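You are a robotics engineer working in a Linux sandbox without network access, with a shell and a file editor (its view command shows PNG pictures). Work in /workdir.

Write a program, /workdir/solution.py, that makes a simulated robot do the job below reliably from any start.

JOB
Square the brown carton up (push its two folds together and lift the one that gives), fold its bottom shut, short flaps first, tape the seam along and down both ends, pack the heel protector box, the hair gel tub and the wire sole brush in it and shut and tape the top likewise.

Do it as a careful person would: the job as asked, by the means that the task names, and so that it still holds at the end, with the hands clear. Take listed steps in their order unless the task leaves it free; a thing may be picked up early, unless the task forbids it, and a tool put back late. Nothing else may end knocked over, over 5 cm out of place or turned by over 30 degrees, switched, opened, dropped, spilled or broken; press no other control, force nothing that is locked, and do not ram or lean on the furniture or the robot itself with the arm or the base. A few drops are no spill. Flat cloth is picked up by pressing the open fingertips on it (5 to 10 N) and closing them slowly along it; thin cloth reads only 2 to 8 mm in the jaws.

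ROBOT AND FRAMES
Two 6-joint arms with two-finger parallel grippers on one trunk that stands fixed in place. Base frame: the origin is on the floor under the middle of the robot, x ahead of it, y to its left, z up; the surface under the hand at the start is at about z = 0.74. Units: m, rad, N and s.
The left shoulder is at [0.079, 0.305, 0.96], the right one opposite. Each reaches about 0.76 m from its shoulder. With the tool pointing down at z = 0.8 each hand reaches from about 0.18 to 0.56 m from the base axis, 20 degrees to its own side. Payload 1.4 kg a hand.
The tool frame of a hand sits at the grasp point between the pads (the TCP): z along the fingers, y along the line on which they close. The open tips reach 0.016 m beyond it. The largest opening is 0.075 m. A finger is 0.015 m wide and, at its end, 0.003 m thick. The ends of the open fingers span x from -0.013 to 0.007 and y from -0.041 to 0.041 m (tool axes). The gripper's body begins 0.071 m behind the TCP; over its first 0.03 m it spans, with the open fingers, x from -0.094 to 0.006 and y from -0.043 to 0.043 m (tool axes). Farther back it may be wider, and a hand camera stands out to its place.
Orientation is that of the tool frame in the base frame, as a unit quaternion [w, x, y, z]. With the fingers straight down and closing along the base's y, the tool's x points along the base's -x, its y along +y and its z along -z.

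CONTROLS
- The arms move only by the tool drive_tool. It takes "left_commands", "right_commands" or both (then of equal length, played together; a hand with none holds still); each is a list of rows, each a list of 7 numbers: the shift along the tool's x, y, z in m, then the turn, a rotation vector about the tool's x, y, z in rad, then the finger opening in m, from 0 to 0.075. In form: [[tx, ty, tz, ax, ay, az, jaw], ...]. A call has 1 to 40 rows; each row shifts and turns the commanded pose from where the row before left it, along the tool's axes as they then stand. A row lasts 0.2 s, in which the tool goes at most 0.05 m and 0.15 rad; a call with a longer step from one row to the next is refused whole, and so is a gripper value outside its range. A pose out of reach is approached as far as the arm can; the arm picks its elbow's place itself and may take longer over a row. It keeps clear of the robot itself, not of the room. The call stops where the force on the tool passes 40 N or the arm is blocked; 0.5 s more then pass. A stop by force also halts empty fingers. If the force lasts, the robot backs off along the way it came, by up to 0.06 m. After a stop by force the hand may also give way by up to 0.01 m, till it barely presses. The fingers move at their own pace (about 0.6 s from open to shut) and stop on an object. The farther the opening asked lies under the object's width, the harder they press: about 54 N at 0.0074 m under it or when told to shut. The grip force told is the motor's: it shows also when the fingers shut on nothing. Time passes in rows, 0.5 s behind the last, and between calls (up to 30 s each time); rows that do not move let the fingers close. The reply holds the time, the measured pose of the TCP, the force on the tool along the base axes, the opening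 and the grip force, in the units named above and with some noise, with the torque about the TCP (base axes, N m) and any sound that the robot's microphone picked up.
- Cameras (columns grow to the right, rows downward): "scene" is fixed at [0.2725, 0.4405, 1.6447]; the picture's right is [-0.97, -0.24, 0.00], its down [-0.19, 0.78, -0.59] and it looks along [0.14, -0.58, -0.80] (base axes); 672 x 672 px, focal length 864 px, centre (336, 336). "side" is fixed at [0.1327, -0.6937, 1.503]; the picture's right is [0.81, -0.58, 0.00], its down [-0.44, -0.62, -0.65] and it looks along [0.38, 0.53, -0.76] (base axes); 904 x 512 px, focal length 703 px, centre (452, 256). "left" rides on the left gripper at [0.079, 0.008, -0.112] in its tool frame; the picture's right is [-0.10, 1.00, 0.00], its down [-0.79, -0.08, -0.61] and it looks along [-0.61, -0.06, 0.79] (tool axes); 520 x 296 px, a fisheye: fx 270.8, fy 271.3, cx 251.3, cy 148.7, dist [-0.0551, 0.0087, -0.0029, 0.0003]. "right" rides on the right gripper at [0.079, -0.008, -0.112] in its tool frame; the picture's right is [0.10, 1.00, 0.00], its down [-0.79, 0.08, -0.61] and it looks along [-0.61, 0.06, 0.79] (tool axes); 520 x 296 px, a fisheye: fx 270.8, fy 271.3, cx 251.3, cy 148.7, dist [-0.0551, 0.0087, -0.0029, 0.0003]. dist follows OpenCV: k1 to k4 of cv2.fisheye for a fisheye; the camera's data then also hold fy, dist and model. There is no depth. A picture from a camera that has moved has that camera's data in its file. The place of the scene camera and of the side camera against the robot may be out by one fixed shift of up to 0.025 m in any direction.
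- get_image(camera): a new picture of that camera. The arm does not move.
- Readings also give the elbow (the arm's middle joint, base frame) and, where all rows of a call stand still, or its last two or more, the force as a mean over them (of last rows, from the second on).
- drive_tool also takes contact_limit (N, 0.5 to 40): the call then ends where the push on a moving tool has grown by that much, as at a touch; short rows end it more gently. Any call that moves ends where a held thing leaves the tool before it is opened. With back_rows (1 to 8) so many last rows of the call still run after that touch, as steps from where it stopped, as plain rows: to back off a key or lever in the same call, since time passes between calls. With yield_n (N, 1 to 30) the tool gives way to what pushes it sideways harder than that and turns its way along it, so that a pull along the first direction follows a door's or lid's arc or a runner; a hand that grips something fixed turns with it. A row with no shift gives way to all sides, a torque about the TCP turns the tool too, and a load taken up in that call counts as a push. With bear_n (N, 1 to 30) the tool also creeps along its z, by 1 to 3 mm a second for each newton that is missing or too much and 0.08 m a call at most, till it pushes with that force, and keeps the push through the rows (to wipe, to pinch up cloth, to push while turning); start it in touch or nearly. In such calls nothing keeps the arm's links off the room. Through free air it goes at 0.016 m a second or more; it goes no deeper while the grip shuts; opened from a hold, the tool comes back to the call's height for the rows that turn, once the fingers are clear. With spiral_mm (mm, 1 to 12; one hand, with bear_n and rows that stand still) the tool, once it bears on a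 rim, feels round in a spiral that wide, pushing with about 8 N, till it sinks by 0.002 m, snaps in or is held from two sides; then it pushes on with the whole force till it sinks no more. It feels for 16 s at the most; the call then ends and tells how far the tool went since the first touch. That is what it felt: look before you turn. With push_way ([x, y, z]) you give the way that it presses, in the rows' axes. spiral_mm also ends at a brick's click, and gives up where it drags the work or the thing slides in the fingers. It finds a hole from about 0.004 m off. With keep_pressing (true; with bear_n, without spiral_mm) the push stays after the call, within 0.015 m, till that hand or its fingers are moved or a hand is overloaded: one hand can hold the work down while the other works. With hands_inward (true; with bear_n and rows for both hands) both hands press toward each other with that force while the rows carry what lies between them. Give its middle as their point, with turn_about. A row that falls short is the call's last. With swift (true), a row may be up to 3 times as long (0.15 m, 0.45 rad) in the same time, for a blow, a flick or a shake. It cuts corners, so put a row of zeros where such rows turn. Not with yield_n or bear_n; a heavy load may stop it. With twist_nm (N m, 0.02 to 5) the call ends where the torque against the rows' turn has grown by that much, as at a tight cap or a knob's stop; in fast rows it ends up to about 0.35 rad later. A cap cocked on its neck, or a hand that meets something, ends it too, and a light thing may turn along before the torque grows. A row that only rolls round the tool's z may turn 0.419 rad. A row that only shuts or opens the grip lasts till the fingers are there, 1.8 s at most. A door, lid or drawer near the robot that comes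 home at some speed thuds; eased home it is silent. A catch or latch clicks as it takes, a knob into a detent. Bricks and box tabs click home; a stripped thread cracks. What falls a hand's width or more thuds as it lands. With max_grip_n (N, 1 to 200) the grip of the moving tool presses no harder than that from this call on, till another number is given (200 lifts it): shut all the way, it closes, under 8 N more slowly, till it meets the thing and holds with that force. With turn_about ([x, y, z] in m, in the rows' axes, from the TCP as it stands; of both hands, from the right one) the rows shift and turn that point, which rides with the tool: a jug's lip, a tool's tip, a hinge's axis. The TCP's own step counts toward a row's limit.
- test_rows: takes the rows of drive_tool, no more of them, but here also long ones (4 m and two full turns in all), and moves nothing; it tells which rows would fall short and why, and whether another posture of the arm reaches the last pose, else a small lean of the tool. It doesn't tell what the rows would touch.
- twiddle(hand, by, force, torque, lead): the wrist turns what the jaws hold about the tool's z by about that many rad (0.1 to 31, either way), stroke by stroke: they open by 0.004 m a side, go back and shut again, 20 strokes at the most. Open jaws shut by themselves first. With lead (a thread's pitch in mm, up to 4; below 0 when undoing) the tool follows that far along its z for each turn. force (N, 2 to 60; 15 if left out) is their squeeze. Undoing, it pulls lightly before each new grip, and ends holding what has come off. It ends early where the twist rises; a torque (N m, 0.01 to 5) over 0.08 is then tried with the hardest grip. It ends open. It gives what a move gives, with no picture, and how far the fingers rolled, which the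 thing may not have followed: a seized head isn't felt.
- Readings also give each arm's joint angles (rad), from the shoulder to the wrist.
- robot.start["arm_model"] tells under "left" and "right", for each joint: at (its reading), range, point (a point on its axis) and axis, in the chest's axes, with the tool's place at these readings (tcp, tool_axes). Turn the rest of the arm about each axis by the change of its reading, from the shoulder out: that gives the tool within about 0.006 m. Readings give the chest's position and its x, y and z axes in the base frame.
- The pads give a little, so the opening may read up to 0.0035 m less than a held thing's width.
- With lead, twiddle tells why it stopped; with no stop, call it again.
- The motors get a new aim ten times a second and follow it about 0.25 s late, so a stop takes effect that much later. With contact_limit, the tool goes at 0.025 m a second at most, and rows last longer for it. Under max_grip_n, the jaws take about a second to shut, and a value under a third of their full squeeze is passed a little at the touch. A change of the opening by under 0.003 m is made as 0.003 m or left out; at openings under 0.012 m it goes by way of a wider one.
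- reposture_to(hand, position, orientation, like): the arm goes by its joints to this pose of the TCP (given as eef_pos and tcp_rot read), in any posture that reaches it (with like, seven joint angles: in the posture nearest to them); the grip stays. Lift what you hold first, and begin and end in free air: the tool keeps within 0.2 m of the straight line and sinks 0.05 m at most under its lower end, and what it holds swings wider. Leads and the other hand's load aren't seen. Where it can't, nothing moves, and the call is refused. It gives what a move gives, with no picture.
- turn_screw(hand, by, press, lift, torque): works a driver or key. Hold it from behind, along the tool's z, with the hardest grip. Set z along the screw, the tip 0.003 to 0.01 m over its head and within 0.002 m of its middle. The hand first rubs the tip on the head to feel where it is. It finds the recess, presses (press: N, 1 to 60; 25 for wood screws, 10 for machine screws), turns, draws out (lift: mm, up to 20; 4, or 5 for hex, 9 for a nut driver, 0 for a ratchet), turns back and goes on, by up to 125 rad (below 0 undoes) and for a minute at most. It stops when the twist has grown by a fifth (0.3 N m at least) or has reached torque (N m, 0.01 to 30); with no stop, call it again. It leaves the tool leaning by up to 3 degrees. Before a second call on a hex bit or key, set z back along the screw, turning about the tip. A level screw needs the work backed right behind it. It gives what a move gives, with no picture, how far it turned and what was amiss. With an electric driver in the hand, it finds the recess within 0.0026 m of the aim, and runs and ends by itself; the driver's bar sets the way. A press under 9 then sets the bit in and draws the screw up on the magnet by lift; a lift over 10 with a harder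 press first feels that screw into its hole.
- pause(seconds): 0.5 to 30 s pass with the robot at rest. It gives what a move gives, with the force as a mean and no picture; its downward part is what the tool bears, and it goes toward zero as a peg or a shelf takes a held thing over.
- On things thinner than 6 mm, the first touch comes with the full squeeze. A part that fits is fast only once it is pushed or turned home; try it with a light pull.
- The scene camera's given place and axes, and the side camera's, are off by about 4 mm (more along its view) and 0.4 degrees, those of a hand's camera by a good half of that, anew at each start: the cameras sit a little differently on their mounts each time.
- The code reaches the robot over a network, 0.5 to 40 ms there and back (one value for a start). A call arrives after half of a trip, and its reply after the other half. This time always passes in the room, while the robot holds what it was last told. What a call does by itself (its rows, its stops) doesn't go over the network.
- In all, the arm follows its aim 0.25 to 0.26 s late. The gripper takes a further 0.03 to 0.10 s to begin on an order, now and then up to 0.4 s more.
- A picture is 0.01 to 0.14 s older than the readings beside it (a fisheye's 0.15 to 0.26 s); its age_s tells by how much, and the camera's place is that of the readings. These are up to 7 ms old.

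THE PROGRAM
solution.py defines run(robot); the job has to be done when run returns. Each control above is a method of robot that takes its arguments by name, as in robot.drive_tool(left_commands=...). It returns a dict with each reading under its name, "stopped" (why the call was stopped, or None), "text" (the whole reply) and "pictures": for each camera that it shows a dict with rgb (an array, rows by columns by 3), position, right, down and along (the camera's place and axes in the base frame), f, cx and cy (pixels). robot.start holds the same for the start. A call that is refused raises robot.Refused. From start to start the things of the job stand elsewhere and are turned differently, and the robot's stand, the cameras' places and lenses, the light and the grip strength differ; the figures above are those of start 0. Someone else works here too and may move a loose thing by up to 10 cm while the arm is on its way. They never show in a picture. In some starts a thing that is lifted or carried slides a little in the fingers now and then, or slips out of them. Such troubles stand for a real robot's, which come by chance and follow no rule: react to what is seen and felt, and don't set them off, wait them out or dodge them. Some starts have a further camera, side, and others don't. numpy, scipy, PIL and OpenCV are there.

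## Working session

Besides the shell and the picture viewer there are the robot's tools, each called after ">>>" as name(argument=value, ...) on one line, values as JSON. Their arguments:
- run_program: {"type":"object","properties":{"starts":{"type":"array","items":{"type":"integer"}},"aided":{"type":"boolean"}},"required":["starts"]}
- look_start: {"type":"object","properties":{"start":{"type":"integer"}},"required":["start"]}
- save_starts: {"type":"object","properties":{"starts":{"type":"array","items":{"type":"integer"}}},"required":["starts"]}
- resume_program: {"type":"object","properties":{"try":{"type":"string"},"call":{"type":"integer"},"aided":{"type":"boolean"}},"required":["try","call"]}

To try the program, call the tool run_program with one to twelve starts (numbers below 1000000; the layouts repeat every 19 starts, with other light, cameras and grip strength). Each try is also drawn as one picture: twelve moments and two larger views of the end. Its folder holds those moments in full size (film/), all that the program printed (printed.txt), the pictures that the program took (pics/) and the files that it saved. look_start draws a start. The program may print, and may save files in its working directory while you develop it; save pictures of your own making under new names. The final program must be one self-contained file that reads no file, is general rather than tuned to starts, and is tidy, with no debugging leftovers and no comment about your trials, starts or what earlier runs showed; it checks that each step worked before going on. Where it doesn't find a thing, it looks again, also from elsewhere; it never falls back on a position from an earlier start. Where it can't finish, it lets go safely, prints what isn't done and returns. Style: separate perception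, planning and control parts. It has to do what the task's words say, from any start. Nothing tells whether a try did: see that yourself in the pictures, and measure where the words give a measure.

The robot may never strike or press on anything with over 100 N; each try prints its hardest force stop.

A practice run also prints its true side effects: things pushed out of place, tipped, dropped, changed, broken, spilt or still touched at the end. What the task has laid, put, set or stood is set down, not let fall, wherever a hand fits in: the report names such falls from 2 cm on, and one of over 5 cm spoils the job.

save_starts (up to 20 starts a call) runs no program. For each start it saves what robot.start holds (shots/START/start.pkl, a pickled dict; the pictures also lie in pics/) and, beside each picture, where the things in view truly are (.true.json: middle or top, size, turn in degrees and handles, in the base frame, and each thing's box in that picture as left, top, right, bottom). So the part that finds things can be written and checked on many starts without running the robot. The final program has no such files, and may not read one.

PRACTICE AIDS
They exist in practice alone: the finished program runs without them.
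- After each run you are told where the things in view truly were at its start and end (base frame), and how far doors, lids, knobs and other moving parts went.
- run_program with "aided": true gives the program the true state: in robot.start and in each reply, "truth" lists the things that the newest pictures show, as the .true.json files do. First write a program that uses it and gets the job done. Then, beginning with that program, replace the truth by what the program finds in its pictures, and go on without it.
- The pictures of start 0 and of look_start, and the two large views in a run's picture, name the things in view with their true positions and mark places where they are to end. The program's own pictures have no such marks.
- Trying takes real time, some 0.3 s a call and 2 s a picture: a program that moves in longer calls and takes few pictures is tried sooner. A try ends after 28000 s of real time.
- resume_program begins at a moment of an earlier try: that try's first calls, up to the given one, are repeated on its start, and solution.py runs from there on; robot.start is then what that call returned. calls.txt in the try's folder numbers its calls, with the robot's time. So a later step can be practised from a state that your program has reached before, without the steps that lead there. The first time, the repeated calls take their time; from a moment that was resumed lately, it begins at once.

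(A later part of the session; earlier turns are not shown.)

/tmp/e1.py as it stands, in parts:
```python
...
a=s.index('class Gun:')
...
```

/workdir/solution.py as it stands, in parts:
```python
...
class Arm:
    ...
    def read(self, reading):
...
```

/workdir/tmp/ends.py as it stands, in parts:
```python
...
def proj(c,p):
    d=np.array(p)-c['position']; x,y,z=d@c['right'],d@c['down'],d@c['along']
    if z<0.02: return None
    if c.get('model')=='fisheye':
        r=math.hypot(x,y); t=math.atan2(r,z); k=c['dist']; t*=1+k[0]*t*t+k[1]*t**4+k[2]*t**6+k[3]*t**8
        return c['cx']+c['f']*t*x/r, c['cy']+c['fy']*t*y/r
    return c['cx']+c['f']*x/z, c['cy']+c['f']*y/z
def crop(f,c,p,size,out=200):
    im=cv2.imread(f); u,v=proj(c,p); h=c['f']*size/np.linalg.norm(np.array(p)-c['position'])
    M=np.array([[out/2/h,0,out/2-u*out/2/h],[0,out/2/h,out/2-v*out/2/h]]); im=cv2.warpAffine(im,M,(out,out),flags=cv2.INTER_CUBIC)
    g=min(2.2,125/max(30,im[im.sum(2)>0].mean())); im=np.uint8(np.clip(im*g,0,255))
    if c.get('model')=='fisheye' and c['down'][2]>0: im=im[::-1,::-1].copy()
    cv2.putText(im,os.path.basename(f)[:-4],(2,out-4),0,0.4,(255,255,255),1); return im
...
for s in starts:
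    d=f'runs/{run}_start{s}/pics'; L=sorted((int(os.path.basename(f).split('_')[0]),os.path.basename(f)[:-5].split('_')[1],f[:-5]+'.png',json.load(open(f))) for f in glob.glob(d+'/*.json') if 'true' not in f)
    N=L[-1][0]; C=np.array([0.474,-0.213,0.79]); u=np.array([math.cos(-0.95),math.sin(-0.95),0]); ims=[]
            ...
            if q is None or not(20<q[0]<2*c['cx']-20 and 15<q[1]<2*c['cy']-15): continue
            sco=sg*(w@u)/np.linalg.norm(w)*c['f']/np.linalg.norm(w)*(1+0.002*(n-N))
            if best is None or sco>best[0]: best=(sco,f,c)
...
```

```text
truly, at the start (base frame, m): brown carton middle [0.346, -0.212, 0.742], turned -65.0 degrees; heel protector box middle [0.439, 0.009, 0.764], turned 12.0 degrees; brown carton inside top [0.307, -0.23, 0.808], turned -65.0 degrees; hair gel tub middle [0.363, 0.072, 0.766], turned 9.0 degrees; wire sole brush middle [0.389, 0.157, 0.761], turned 6.0 degrees; brown carton front bottom flap middle [0.272, -0.247, 0.742], turned to 0.0 degrees (shut 90.0, open 0.0); brown carton left bottom flap middle [0.261, -0.213, 0.748], turned to 0.0 degrees (shut 90.0, open 0.0); brown carton back bottom flap middle [0.327, -0.365, 0.75], turned to 0.0 degrees (shut 90.0, open 0.0); brown carton left wall middle [0.331, -0.181, 0.748], turned to 2.0 degrees (shut 90.0, open 0.0); brown carton back wall middle [0.401, -0.33, 0.75], turned to 178.0 degrees (shut 90.0, open 0.0); brown carton right bottom flap middle [0.346, -0.395, 0.744], turned to -0.0 degrees (shut 90.0, open 0.0); brown carton right wall middle [0.416, -0.362, 0.744], turned to 2.0 degrees (shut 90.0, open 0.0); brown carton left top flap middle [0.401, -0.148, 0.748], turned to 0.0 degrees (shut 90.0, open 0.0); brown carton front top flap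 middle [0.419, -0.178, 0.742], turned to 0.0 degrees (shut 90.0, open 0.0); brown carton back top flap middle [0.474, -0.296, 0.75], turned to 0.0 degrees (shut 90.0, open 0.0); brown carton right top flap middle [0.486, -0.329, 0.744], turned to -0.0 degrees (shut 90.0, open 0.0)
truly, at the end (base frame, m): brown carton middle [0.538, -0.186, 0.79], turned -52.0 degrees; red tape gun middle [0.381, -0.565, 0.769], turned -10.0 degrees; brown carton back wall middle [0.432, -0.268, 0.79], turned to 90.2 degrees (shut 90.0, open 0.0); brown carton back top flap middle [0.459, -0.248, 0.838], turned to 90.0 degrees (shut 90.0, open 0.0); goods board middle [0.403, 0.076, 0.744], turned 9.0 degrees; brown carton right top flap middle [0.527, -0.282, 0.834], turned to 89.6 degrees (shut 90.0, open 0.0); brown carton right wall middle [0.547, -0.308, 0.79], turned to 89.8 degrees (shut 90.0, open 0.0); brown carton left top flap middle [0.443, -0.173, 0.834], turned to 89.7 degrees (shut 90.0, open 0.0); brown carton front top flap middle [0.512, -0.207, 0.838], turned to 90.0 degrees (shut 90.0, open 0.0)
truly, parts that move: brown carton front bottom flap turns from 90 (shut) to 0 (open) degrees: 0 at the start, 0 to 90.4 on the way, 89.9 at the end; brown carton left bottom flap turns from 90 (shut) to 0 (open) degrees: 0 at the start, -23.6 to 157.1 on the way, 89.6 at the end; brown carton back bottom flap turns from 90 (shut) to 0 (open) degrees: 0 at the start, -17.7 to 90.4 on the way, 90 at the end; brown carton left wall turns from 90 (shut) to 0 (open) degrees: 2 at the start, 2 to 135 on the way, 89.8 at the end; brown carton back wall turns from 90 (shut) to 0 (open) degrees: 178 at the start, 45 to 178 on the way, 90.2 at the end; brown carton right bottom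 flap turns from 90 (shut) to 0 (open) degrees: -0 at the start, -1.9 to 98.4 on the way, 89.6 at the end; brown carton right wall turns from 90 (shut) to 0 (open) degrees: 2 at the start, 2 to 135 on the way, 89.8 at the end; brown carton left top flap turns from 90 (shut) to 0 (open) degrees: 0 at the start, -23.3 to 157.2 on the way, 89.7 at the end
Done: finding the things
Done: laying the tape gun ready
A step did not work: no fold gives
Done: squaring the carton up
Done: shutting and taping the bottom
Done: turning the carton over
Done: packing the heel protector box
Done: packing the hair gel tub
Done: packing the wire sole brush
Done: shutting and taping the top
Done: putting the tape gun back
The job is done.

start 170: the program ran to its end; ended at 919 s after 838 calls; force stops 0; side effects: none; picture: runs/128_start170/film.png
truly, at the start (base frame, m): brown carton middle [0.323, -0.25, 0.742], turned -86.0 degrees; heel protector box middle [0.449, 0.093, 0.764], turned 87.0 degrees; brown carton inside top [0.281, -0.253, 0.808], turned -86.0 degrees; hair gel tub middle [0.368, 0.036, 0.766], turned 84.0 degrees; wire sole brush middle [0.293, 0.084, 0.761], turned 81.0 degrees; goods board middle [0.375, 0.075, 0.744], turned 84.0 degrees; brown carton back wall middle [0.332, -0.38, 0.75], turned to 178.0 degrees (shut 90.0, open 0.0); brown carton back bottom flap middle [0.251, -0.386, 0.75], turned to 0.0 degrees (shut 90.0, open 0.0); brown carton right wall middle [0.335, -0.415, 0.744], turned to 2.0 degrees (shut 90.0, open 0.0); brown carton right bottom flap middle [0.258, -0.42, 0.744], turned to -0.0 degrees (shut 90.0, open 0.0); brown carton back top flap middle [0.413, -0.374, 0.75], turned to 0.0 degrees (shut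 90.0, open 0.0); brown carton right top flap middle [0.412, -0.409, 0.744], turned to -0.0 degrees (shut 90.0, open 0.0); brown carton front bottom flap middle [0.242, -0.256, 0.742], turned to 0.0 degrees (shut 90.0, open 0.0); brown carton left wall middle [0.32, -0.215, 0.748], turned to 2.0 degrees (shut 90.0, open 0.0); brown carton left bottom flap middle [0.243, -0.221, 0.748], turned to 0.0 degrees (shut 90.0, open 0.0); brown carton front top flap middle [0.404, -0.244, 0.742], turned to 0.0 degrees (shut 90.0, open 0.0)
truly, at the end (base frame, m): brown carton middle [0.528, -0.183, 0.79], turned -55.0 degrees; red tape gun middle [0.421, -0.555, 0.769], turned -23.0 degrees; goods board middle [0.382, 0.075, 0.744], turned 85.0 degrees; brown carton back wall middle [0.419, -0.26, 0.79], turned to 90.3 degrees (shut 90.0, open 0.0); brown carton back top flap middle [0.446, -0.241, 0.838], turned to 90.0 degrees (shut 90.0, open 0.0); brown carton right top flap middle [0.513, -0.278, 0.834], turned to 89.7 degrees (shut 90.0, open 0.0); brown carton right wall middle [0.532, -0.305, 0.79], turned to 89.7 degrees (shut 90.0, open 0.0); brown carton front top flap middle [0.501, -0.202, 0.838], turned to 90.1 degrees (shut 90.0, open 0.0); brown carton left top flap middle [0.435, -0.165, 0.834], turned to 89.7 degrees (shut 90.0, open 0.0)
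truly, parts that move: brown carton back wall turns from 90 (shut) to 0 (open) degrees: 178 at the start, 45 to 178 on the way, 90.3 at the end; brown carton back bottom flap turns from 90 (shut) to 0 (open) degrees: 0 at the start, -19.3 to 90.4 on the way, 89.9 at the end; brown carton right wall turns from 90 (shut) to 0 (open) degrees: 2 at the start, 2 to 135 on the way, 89.7 at the end; brown carton right bottom flap turns from 90 (shut) to 0 (open) degrees: -0 at the start, -3.4 to 98.7 on the way, 89.6 at the end; brown carton back top flap turns from 90 (shut) to 0 (open) degrees: 0 at the start, -0.7 to 90.1 on the way, 90 at the end; brown carton right top flap turns from 90 (shut) to 0 (open) degrees: -0 at the start, -2.8 to 95.3 on the way, 89.7 at the end; brown carton front bottom flap turns from 90 (shut) to 0 (open) degrees: 0 at the start, -0.5 to 90.4 on the way, 89.8 at the end; brown carton left wall turns from 90 (shut) to 0 (open) degrees: 2 at the start, 2 to 135 on the way, 89.7 at the end
Done: finding the things
Done: laying the tape gun ready
Done: squaring the carton up
Done: shutting and taping the bottom
Done: turning the carton over
Done: packing the heel protector box
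Done: packing the hair gel tub
Done: packing the wire sole brush
Done: shutting and taping the top
Done: putting the tape gun back
The job is done.

start 179: the program ran to its end; ended at 990 s after 903 calls; force stops 0; side effects: none; picture: runs/128_start179/film.png
truly, at the start (base frame, m): heel protector box middle [0.516, 0.125, 0.764], turned 3.0 degrees; brown carton inside top [0.436, -0.089, 0.808], turned -110.0 degrees; hair gel tub middle [0.452, 0.201, 0.766], turned 0.0 degrees; wire sole brush middle [0.492, 0.28, 0.761], turned -3.0 degrees; brown carton back bottom flap middle [0.355, -0.198, 0.75], turned to 0.0 degrees (shut 90.0, open 0.0); brown carton front bottom flap middle [0.399, -0.075, 0.742], turned to 0.0 degrees (shut 90.0, open 0.0); goods board middle [0.492, 0.198, 0.744], turned 0.0 degrees; brown carton left bottom flap middle [0.414, -0.044, 0.748], turned to 0.0 degrees (shut 90.0, open 0.0); brown carton right bottom flap middle [0.347, -0.232, 0.744], turned to -0.0 degrees (shut 90.0, open 0.0); brown carton back wall middle [0.432, -0.225, 0.75], turned to 178.0 degrees (shut 90.0, open 0.0); brown carton left wall middle [0.487, -0.07, 0.748], turned to 2.0 degrees (shut 90.0, open 0.0); brown carton right wall middle [0.42, -0.258, 0.744], turned to 2.0 degrees (shut 90.0, open 0.0); brown carton back top flap middle [0.508, -0.252, 0.75], turned to 0.0 degrees (shut 90.0, open 0.0); brown carton front top flap middle [0.552, -0.13, 0.742], turned to 0.0 degrees (shut 90.0, open 0.0); brown carton left top flap middle [0.56, -0.096, 0.748], turned to 0.0 degrees (shut 90.0, open 0.0); brown carton right top flap middle [0.493, -0.284, 0.744], turned to -0.0 degrees (shut 90.0, open 0.0)
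truly, at the end (base frame, m): brown carton middle [0.531, -0.181, 0.79], turned -50.0 degrees; red tape gun middle [0.492, -0.483, 0.769], turned -24.0 degrees; goods board middle [0.492, 0.198, 0.744], turned 0.0 degrees; brown carton back wall middle [0.428, -0.267, 0.79], turned to 90.2 degrees (shut 90.0, open 0.0); brown carton back top flap middle [0.453, -0.246, 0.838], turned to 90.1 degrees (shut 90.0, open 0.0); brown carton right top flap middle [0.523, -0.277, 0.834], turned to 89.8 degrees (shut 90.0, open 0.0); brown carton right wall middle [0.544, -0.303, 0.79], turned to 89.8 degrees (shut 90.0, open 0.0); brown carton left top flap middle [0.435, -0.171, 0.834], turned to 89.8 degrees (shut 90.0, open 0.0); brown carton front top flap middle [0.505, -0.203, 0.838], turned to 90.1 degrees (shut 90.0, open 0.0)
truly, parts that move: brown carton back bottom flap turns from 90 (shut) to 0 (open) degrees: 0 at the start, -20.3 to 90.4 on the way, 90 at the end; brown carton front bottom flap turns from 90 (shut) to 0 (open) degrees: 0 at the start, -0.3 to 90.4 on the way, 89.9 at the end; brown carton left bottom flap turns from 90 (shut) to 0 (open) degrees: 0 at the start, -22.7 to 158.1 on the way, 89.6 at the end; brown carton right bottom flap turns from 90 (shut) to 0 (open) degrees: -0 at the start, -3.6 to 102 on the way, 89.6 at the end; brown carton back wall turns from 90 (shut) to 0 (open) degrees: 178 at the start, 45 to 178 on the way, 90.2 at the end; brown carton left wall turns from 90 (shut) to 0 (open) degrees: 2 at the start, 2 to 135 on the way, 89.8 at the end; brown carton right wall turns from 90 (shut) to 0 (open) degrees: 2 at the start, 2 to 135 on the way, 89.8 at the end; brown carton back top flap turns from 90 (shut) to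 0 (open) degrees: 0 at the start, -0.6 to 90.2 on the way, 90.1 at the end
Done: finding the things
Done: laying the tape gun ready
Done: squaring the carton up
Done: shutting and taping the bottom
Done: turning the carton over
Done: packing the heel protector box
Done: packing the hair gel tub
Done: packing the wire sole brush
Done: shutting and taping the top
Done: putting the tape gun back
The job is done.

start 180: the program ran to its end; ended at 926 s after 861 calls; force stops 0; side effects: none; picture: runs/128_start180/film.png
truly, at the start (base frame, m): brown carton middle [0.45, -0.177, 0.742], turned -119.0 degrees; heel protector box middle [0.491, 0.165, 0.764], turned 99.0 degrees; brown carton inside top [0.413, -0.157, 0.808], turned -119.0 degrees; hair gel tub middle [0.423, 0.093, 0.766], turned 96.0 degrees; wire sole brush middle [0.34, 0.125, 0.761], turned 93.0 degrees; brown carton back bottom flap middle [0.317, -0.252, 0.75], turned to 0.0 degrees (shut 90.0, open 0.0); brown carton front bottom flap middle [0.379, -0.138, 0.742], turned to 0.0 degrees (shut 90.0, open 0.0); brown carton left bottom flap middle [0.399, -0.109, 0.748], turned to 0.0 degrees (shut 90.0, open 0.0); brown carton back wall middle [0.388, -0.291, 0.75], turned to 178.0 degrees (shut 90.0, open 0.0); brown carton left wall middle [0.467, -0.147, 0.748], turned to 2.0 degrees (shut 90.0, open 0.0); brown carton back top flap middle [0.46, -0.33, 0.75], turned to 0.0 degrees (shut 90.0, open 0.0); brown carton front top flap middle [0.522, -0.216, 0.742], turned to 0.0 degrees (shut 90.0, open 0.0); brown carton left top flap middle [0.535, -0.184, 0.748], turned to 0.0 degrees (shut 90.0, open 0.0); goods board middle [0.422, 0.133, 0.744], turned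 96.0 degrees
truly, at the end (base frame, m): brown carton middle [0.528, -0.182, 0.79], turned -55.0 degrees; red tape gun middle [0.471, -0.535, 0.769], turned 11.0 degrees; goods board middle [0.422, 0.133, 0.744], turned 96.0 degrees; brown carton back wall middle [0.419, -0.259, 0.79], turned to 90.2 degrees (shut 90.0, open 0.0); brown carton back top flap middle [0.446, -0.24, 0.838], turned to 90.2 degrees (shut 90.0, open 0.0); brown carton right wall middle [0.532, -0.304, 0.79], turned to 89.8 degrees (shut 90.0, open 0.0); brown carton front top flap middle [0.501, -0.201, 0.838], turned to 90.3 degrees (shut 90.0, open 0.0); brown carton left top flap middle [0.434, -0.165, 0.834], turned to 89.9 degrees (shut 90.0, open 0.0)
truly, parts that move: brown carton back bottom flap turns from 90 (shut) to 0 (open) degrees: 0 at the start, -18.2 to 90.4 on the way, 90 at the end; brown carton front bottom flap turns from 90 (shut) to 0 (open) degrees: 0 at the start, -0.3 to 90.4 on the way, 90 at the end; brown carton left bottom flap turns from 90 (shut) to 0 (open) degrees: 0 at the start, -23.4 to 158.4 on the way, 89.6 at the end; brown carton back wall turns from 90 (shut) to 0 (open) degrees: 178 at the start, 45 to 178 on the way, 90.2 at the end; brown carton left wall turns from 90 (shut) to 0 (open) degrees: 2 at the start, 2 to 135 on the way, 89.8 at the end; brown carton back top flap turns from 90 (shut) to 0 (open) degrees: 0 at the start, -0.6 to 90.4 on the way, 90.2 at the end; brown carton front top flap turns from 90 (shut) to 0 (open) degrees: 0 at the start, -16.9 to 90.3 on the way, 90.3 at the end; brown carton left top flap turns from 90 (shut) to 0 (open) degrees: 0 at the start, -23.9 to 154.5 on the way, 89.9 at the end
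Done: finding the things
Done: laying the tape gun ready
Done: squaring the carton up
Done: shutting and taping the bottom
Done: turning the carton over
Done: packing the heel protector box
Done: packing the hair gel tub
Done: packing the wire sole brush
Done: shutting and taping the top
Done: putting the tape gun back
The job is done.

start 182: the program ran to its end; ended at 934 s after 858 calls; force stops 1, the hardest at 40 N; side effects: none; picture: runs/128_start182/film.png
truly, at the start (base frame, m): brown carton middle [0.448, -0.204, 0.742], turned -82.0 degrees; heel protector box middle [0.532, 0.171, 0.764], turned 146.0 degrees; brown carton inside top [0.407, -0.21, 0.808], turned -82.0 degrees; hair gel tub middle [0.538, 0.072, 0.766], turned 143.0 degrees; wire sole brush middle [0.459, 0.034, 0.761], turned 140.0 degrees; brown carton left bottom flap middle [0.367, -0.18, 0.748], turned to 0.0 degrees (shut 90.0, open 0.0); brown carton front bottom flap middle [0.368, -0.215, 0.742], turned to 0.0 degrees (shut 90.0, open 0.0); brown carton back bottom flap middle [0.386, -0.344, 0.75], turned to 0.0 degrees (shut 90.0, open 0.0); brown carton left wall middle [0.443, -0.169, 0.748], turned to 2.0 degrees (shut 90.0, open 0.0); brown carton right bottom flap middle [0.394, -0.378, 0.744], turned to -0.0 degrees (shut 90.0, open 0.0); brown carton back wall middle [0.466, -0.333, 0.75], turned to 178.0 degrees (shut 90.0, open 0.0); brown carton left top flap middle [0.52, -0.158, 0.748], turned to 0.0 degrees (shut 90.0, open 0.0); brown carton right wall middle [0.471, -0.368, 0.744], turned to 2.0 degrees (shut 90.0, open 0.0); brown carton front top flap middle [0.529, -0.193, 0.742], turned to 0.0 degrees (shut 90.0, open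 0.0); brown carton back top flap middle [0.547, -0.321, 0.75], turned to 0.0 degrees (shut 90.0, open 0.0); brown carton right top flap middle [0.548, -0.357, 0.744], turned to -0.0 degrees (shut 90.0, open 0.0)
truly, at the end (base frame, m): brown carton middle [0.526, -0.18, 0.79], turned -56.0 degrees; red tape gun middle [0.513, -0.565, 0.769], turned -23.0 degrees; brown carton back wall middle [0.416, -0.255, 0.79], turned to 90.3 degrees (shut 90.0, open 0.0); brown carton back top flap middle [0.443, -0.236, 0.838], turned to 90.0 degrees (shut 90.0, open 0.0); brown carton right top flap middle [0.509, -0.274, 0.834], turned to 89.6 degrees (shut 90.0, open 0.0); brown carton right wall middle [0.528, -0.302, 0.79], turned to 89.7 degrees (shut 90.0, open 0.0); goods board middle [0.512, 0.104, 0.744], turned 143.0 degrees; brown carton front top flap middle [0.499, -0.198, 0.838], turned to 90.0 degrees (shut 90.0, open 0.0); brown carton left top flap middle [0.432, -0.16, 0.834], turned to 89.7 degrees (shut 90.0, open 0.0)
truly, parts that move: brown carton left bottom flap turns from 90 (shut) to 0 (open) degrees: 0 at the start, -23.1 to 158.1 on the way, 89.6 at the end; brown carton front bottom flap turns from 90 (shut) to 0 (open) degrees: 0 at the start, -0.4 to 90.4 on the way, 89.8 at the end; brown carton back bottom flap turns from 90 (shut) to 0 (open) degrees: 0 at the start, -19.4 to 90.4 on the way, 90 at the end; brown carton left wall turns from 90 (shut) to 0 (open) degrees: 2 at the start, 2 to 135 on the way, 89.7 at the end; brown carton right bottom flap turns from 90 (shut) to 0 (open) degrees: -0 at the start, -2.1 to 104.2 on the way, 89.6 at the end; brown carton back wall turns from 90 (shut) to 0 (open) degrees: 178 at the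 start, 45 to 178 on the way, 90.3 at the end; brown carton left top flap turns from 90 (shut) to 0 (open) degrees: 0 at the start, -23.9 to 159.8 on the way, 89.7 at the end; brown carton right wall turns from 90 (shut) to 0 (open) degrees: 2 at the start, 2 to 135 on the way, 89.7 at the end
Done: finding the things
Done: laying the tape gun ready
A step did not work: stopped in row 3 (left hand): the force on the tool passed its limit at 40 N (the readings are from after the stop); the commanded pose is now the measured one
Done: squaring the carton up
Done: shutting and taping the bottom
Done: turning the carton over
Done: packing the heel protector box
Done: packing the hair gel tub
Done: packing the wire sole brush
Done: shutting and taping the top
Done: putting the tape gun back
The job is done.

start 185: the program ran to its end; ended at 920 s after 855 calls; force stops 0; side effects: none; picture: runs/128_start185/film.png
truly, at the start (base frame, m): brown carton middle [0.374, -0.094, 0.742], turned -74.0 degrees; heel protector box middle [0.385, 0.137, 0.764], turned 23.0 degrees; brown carton inside top [0.334, -0.106, 0.808], turned -74.0 degrees; hair gel tub middle [0.299, 0.186, 0.766], turned 20.0 degrees; wire sole brush middle [0.31, 0.274, 0.761], turned 17.0 degrees; brown carton left bottom flap middle [0.29, -0.082, 0.748], turned to 0.0 degrees (shut 90.0, open 0.0); brown carton front bottom flap middle [0.296, -0.117, 0.742], turned to 0.0 degrees (shut 90.0, open 0.0); brown carton left wall middle [0.364, -0.061, 0.748], turned to 2.0 degrees (shut 90.0, open 0.0); brown carton back bottom flap middle [0.333, -0.242, 0.75], turned to 0.0 degrees (shut 90.0, open 0.0); brown carton left top flap middle [0.439, -0.039, 0.748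], turned to 0.0 degrees (shut 90.0, open 0.0); brown carton back wall middle [0.411, -0.219, 0.75], turned to 178.0 degrees (shut 90.0, open 0.0); goods board middle [0.337, 0.197, 0.744], turned 20.0 degrees; brown carton front top flap middle [0.452, -0.072, 0.742], turned to 0.0 degrees (shut 90.0, open 0.0); brown carton right bottom flap middle [0.346, -0.274, 0.744], turned to -0.0 degrees (shut 90.0, open 0.0); brown carton right wall middle [0.421, -0.253, 0.744], turned to 2.0 degrees (shut 90.0, open 0.0); brown carton back top flap middle [0.489, -0.196, 0.75], turned to 0.0 degrees (shut 90.0, open 0.0)
truly, at the end (base frame, m): brown carton middle [0.528, -0.177, 0.79], turned -54.0 degrees; red tape gun middle [0.381, -0.407, 0.769], turned -21.0 degrees; goods board middle [0.337, 0.197, 0.744], turned 20.0 degrees; brown carton back wall middle [0.42, -0.256, 0.79], turned to 90.2 degrees (shut 90.0, open 0.0); brown carton back top flap middle [0.446, -0.236, 0.838], turned to 90.0 degrees (shut 90.0, open 0.0); brown carton right wall middle [0.533, -0.299, 0.79], turned to 89.8 degrees (shut 90.0, open 0.0); brown carton front top flap middle [0.501, -0.196, 0.838], turned to 90.1 degrees (shut 90.0, open 0.0); brown carton left top flap middle [0.433, -0.161, 0.834], turned to 89.7 degrees (shut 90.0, open 0.0)
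truly, parts that move: brown carton left bottom flap turns from 90 (shut) to 0 (open) degrees: 0 at the start, -23.1 to 158.5 on the way, 89.6 at the end; brown carton front bottom flap turns from 90 (shut) to 0 (open) degrees: 0 at the start, -0.1 to 90.3 on the way, 89.9 at the end; brown carton left wall turns from 90 (shut) to 0 (open) degrees: 2 at the start, 2 to 135 on the way, 89.8 at the end; brown carton back bottom flap turns from 90 (shut) to 0 (open) degrees: 0 at the start, -20.6 to 90.4 on the way, 90 at the end; brown carton left top flap turns from 90 (shut) to 0 (open) degrees: 0 at the start, -23.8 to 158.9 on the way, 89.7 at the end; brown carton back wall turns from 90 (shut) to 0 (open) degrees: 178 at the start, 45 to 178 on the way, 90.2 at the end; brown carton front top flap turns from 90 (shut) to 0 (open) degrees: 0 at the start, -13.2 to 90.1 on the way, 90.1 at the end; brown carton right bottom flap turns from 90 (shut) to 0 (open) degrees: -0 at the start, -1.9 to 99.5 on the way, 89.6 at the end
Done: finding the things
Done: laying the tape gun ready
Done: squaring the carton up
Done: shutting and taping the bottom
Done: turning the carton over
Done: packing the heel protector box
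Done: packing the hair gel tub
Done: packing the wire sole brush
Done: shutting and taping the top
Done: putting the tape gun back
The job is done.
```

```bash
cd /workdir; sed -i "s|sco=sg\*(w@u)/np.linalg.norm(w)\*c\['f'\]/np.linalg.norm(w)\*(1+0.002\*(n-N))|sco=sg*(w@u)/np.linalg.norm(w)*c['f']/np.linalg.norm(w)*(1+0.002*(n-N))*(0.1 if k in ('left','right') and q[1]>135 else 1)|" tmp/ends.py && python3 tmp/ends.py 128 153 154 155 156 157 158 159 170 179 180 182 185
```

```text
(no output)
```

View /workdir/tmp/a.png

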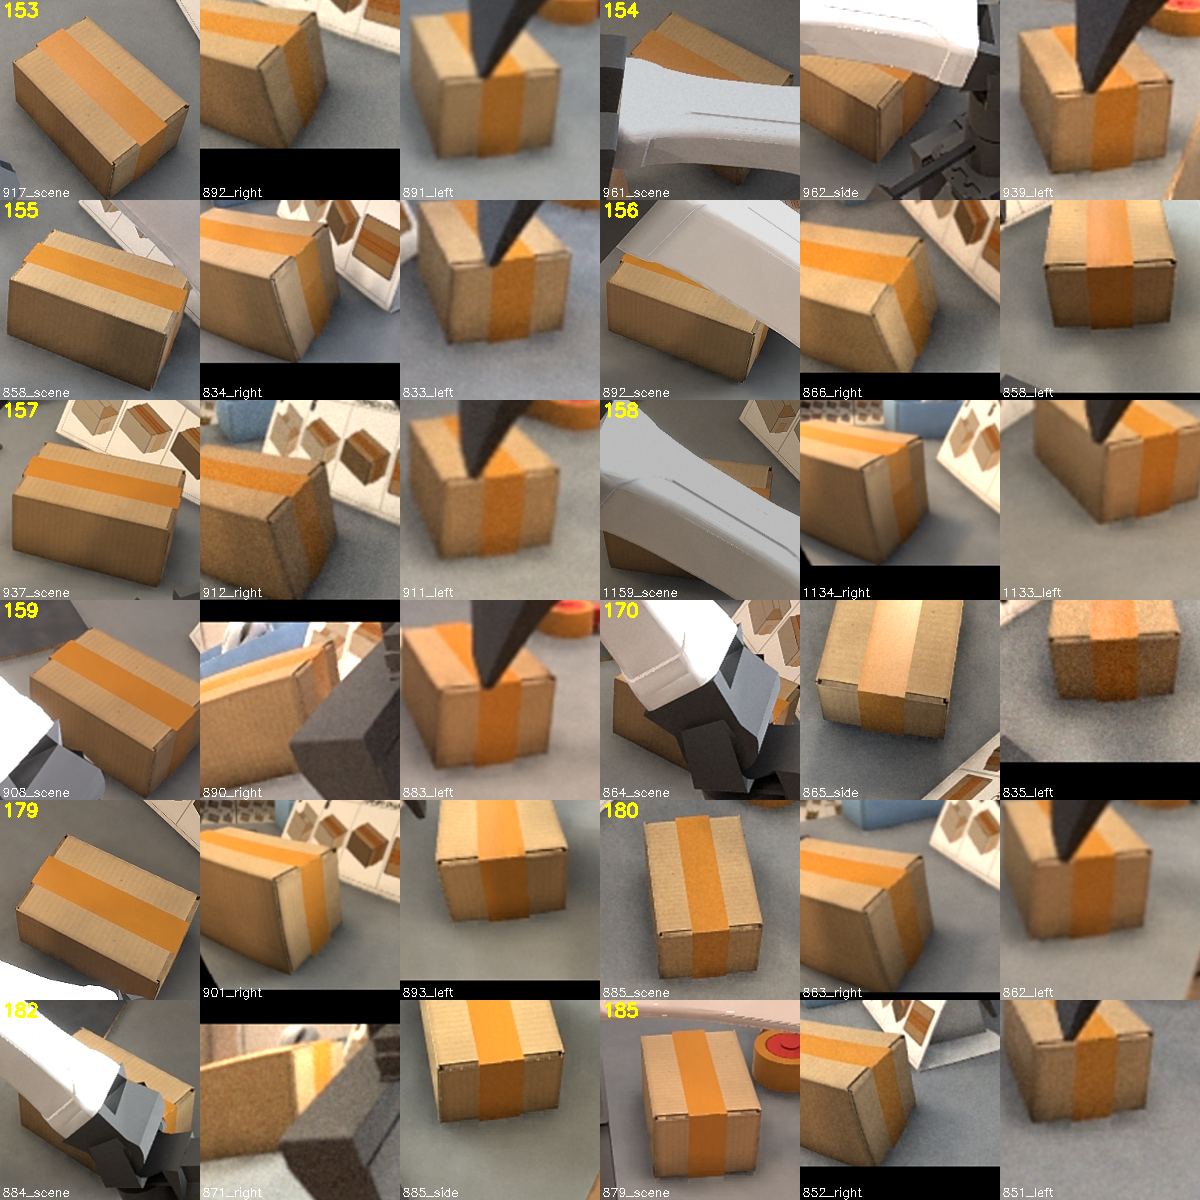

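```bash
cd /workdir && python3 - <<'E'
import sys
src=open('tmp/ends.py').read().split('rows=[]')[0]
sys.argv=['x','128']; exec(src)
def load(s):
    d=f'runs/{run}_start{s}/pics'
    return sorted((int(os.path.basename(f).split('_')[0]),os.path.basename(f)[:-5].split('_')[1],f[:-5]+'.png',json.load(open(f))) for f in glob.glob(d+'/*.json') if 'true' not in f)
def inview(c,P):
    q=proj(c,P); return q is not None and 20<q[0]<2*c['cx']-20 and 15<q[1]<2*c['cy']-15
ims=[]
for s in (153,154,155,156,157,158,159,170,179,180,182,185):
    L=load(s); N=L[-1][0]; P=np.array([0.465,-0.213,0.77]); best=None
    lo,hi=(0.55,0.75) if s==158 else (0.66,0.85)
    for n,k,f,c in L:
        if not lo*N<n<hi*N or k!='left' or not inview(c,P): continue
        im=crop(f,c,P,0.11); h=cv2.cvtColor(im,cv2.COLOR_BGR2HSV).astype(int)
        pink=((h[...,0]>155)|(h[...,0]<2))&(h[...,1]>70)&(h[...,2]>50); blue=(h[...,0]>100)&(h[...,0]<125)&(h[...,1]>130)
        sco=min(pink.sum(),blue.sum())**0.5*(n/N)**2
        if best is None or sco>best[0]: best=(sco,f,c)
    im=crop(best[1],best[2],P,0.1); cv2.putText(im,str(s),(2,16),0,0.6,(0,255,255),2); ims.append(im)
for s,lo,hi,k0 in ((154,0.79,0.93,'scene'),(158,0.70,0.93,'scene')):
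    L=load(s); N=L[-1][0]; P=np.array([0.465,-0.213,0.83])
    l=[x for x in L if lo*N<x[0]<hi*N and x[1]==k0]
    for i in np.linspace(0,len(l)-1,12).round().astype(int):
        im=crop(l[i][2],l[i][3],P,0.19); cv2.putText(im,str(s),(2,16),0,0.6,(0,255,255),2); ims.append(im)
cv2.imwrite('tmp/a.png',np.vstack([np.hstack(ims[i:i+6]) for i in range(0,len(ims),6)]))
E
cmp solution.py runs/128_start185/solution.py && echo same; grep -c "slipped\|left the tool" runs/128_start*/printed.txt runs/127_start*/printed.txt | grep -v ":0"
```

```text
same
```

View /workdir/tmp/a.png

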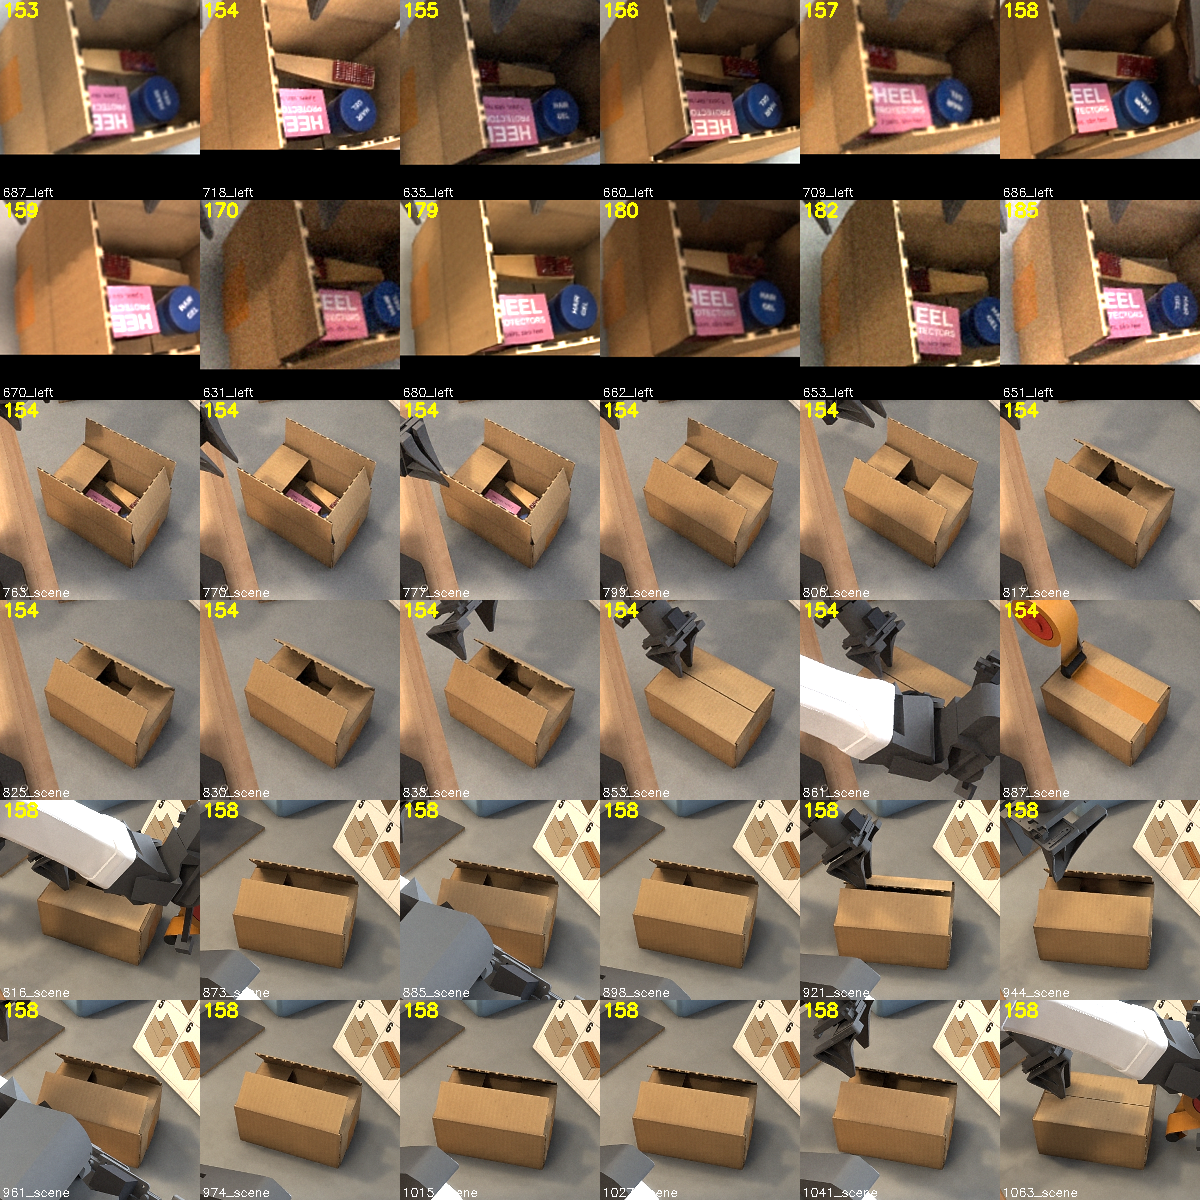

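```bash
cd /workdir && python3 - <<'E'
import sys
src=open('tmp/ends.py').read().split('rows=[]')[0]
sys.argv=['x','128']; exec(src)
d='runs/128_start158/pics'
L=sorted((int(os.path.basename(f).split('_')[0]),os.path.basename(f)[:-5].split('_')[1],f[:-5]+'.png',json.load(open(f))) for f in glob.glob(d+'/*.json') if 'true' not in f)
P=np.array([0.465,-0.213,0.83]); ims=[crop(f,c,P,0.22,260) for n,k,f,c in L if (810<n<876 or 1060<n<1130) and k=='scene'][:10]
ims+=[0*ims[0]]*(-len(ims)%5)
cv2.imwrite('tmp/a.png',np.vstack([np.hstack(ims[i:i+5]) for i in range(0,len(ims),5)]))
E
cmp solution.py tmp/final_v5.py && echo final
```

```text
final
```

View /workdir/tmp/a.png

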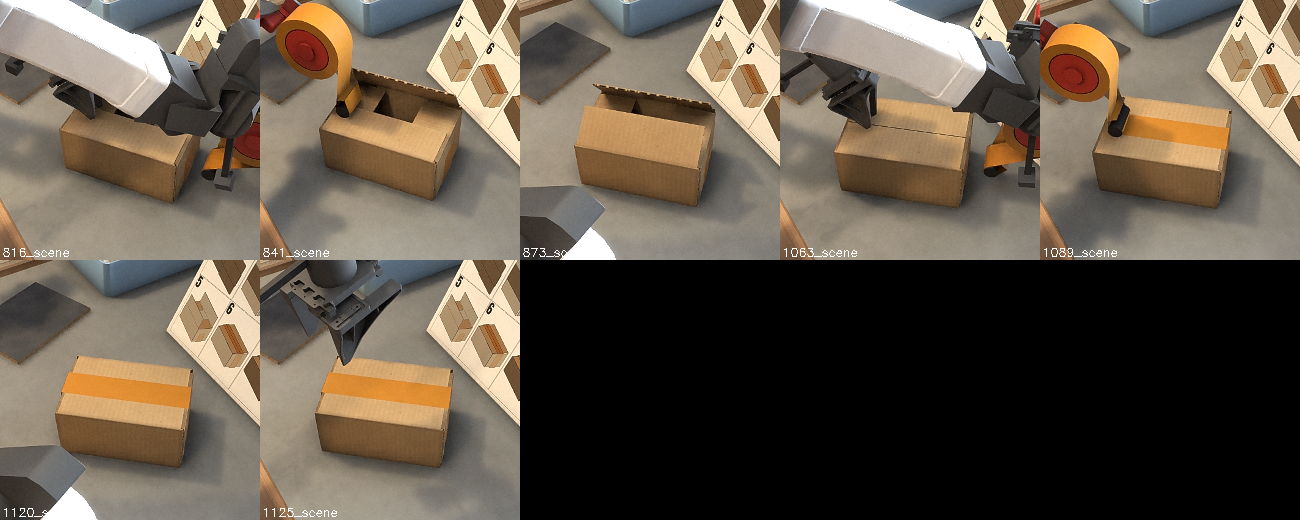

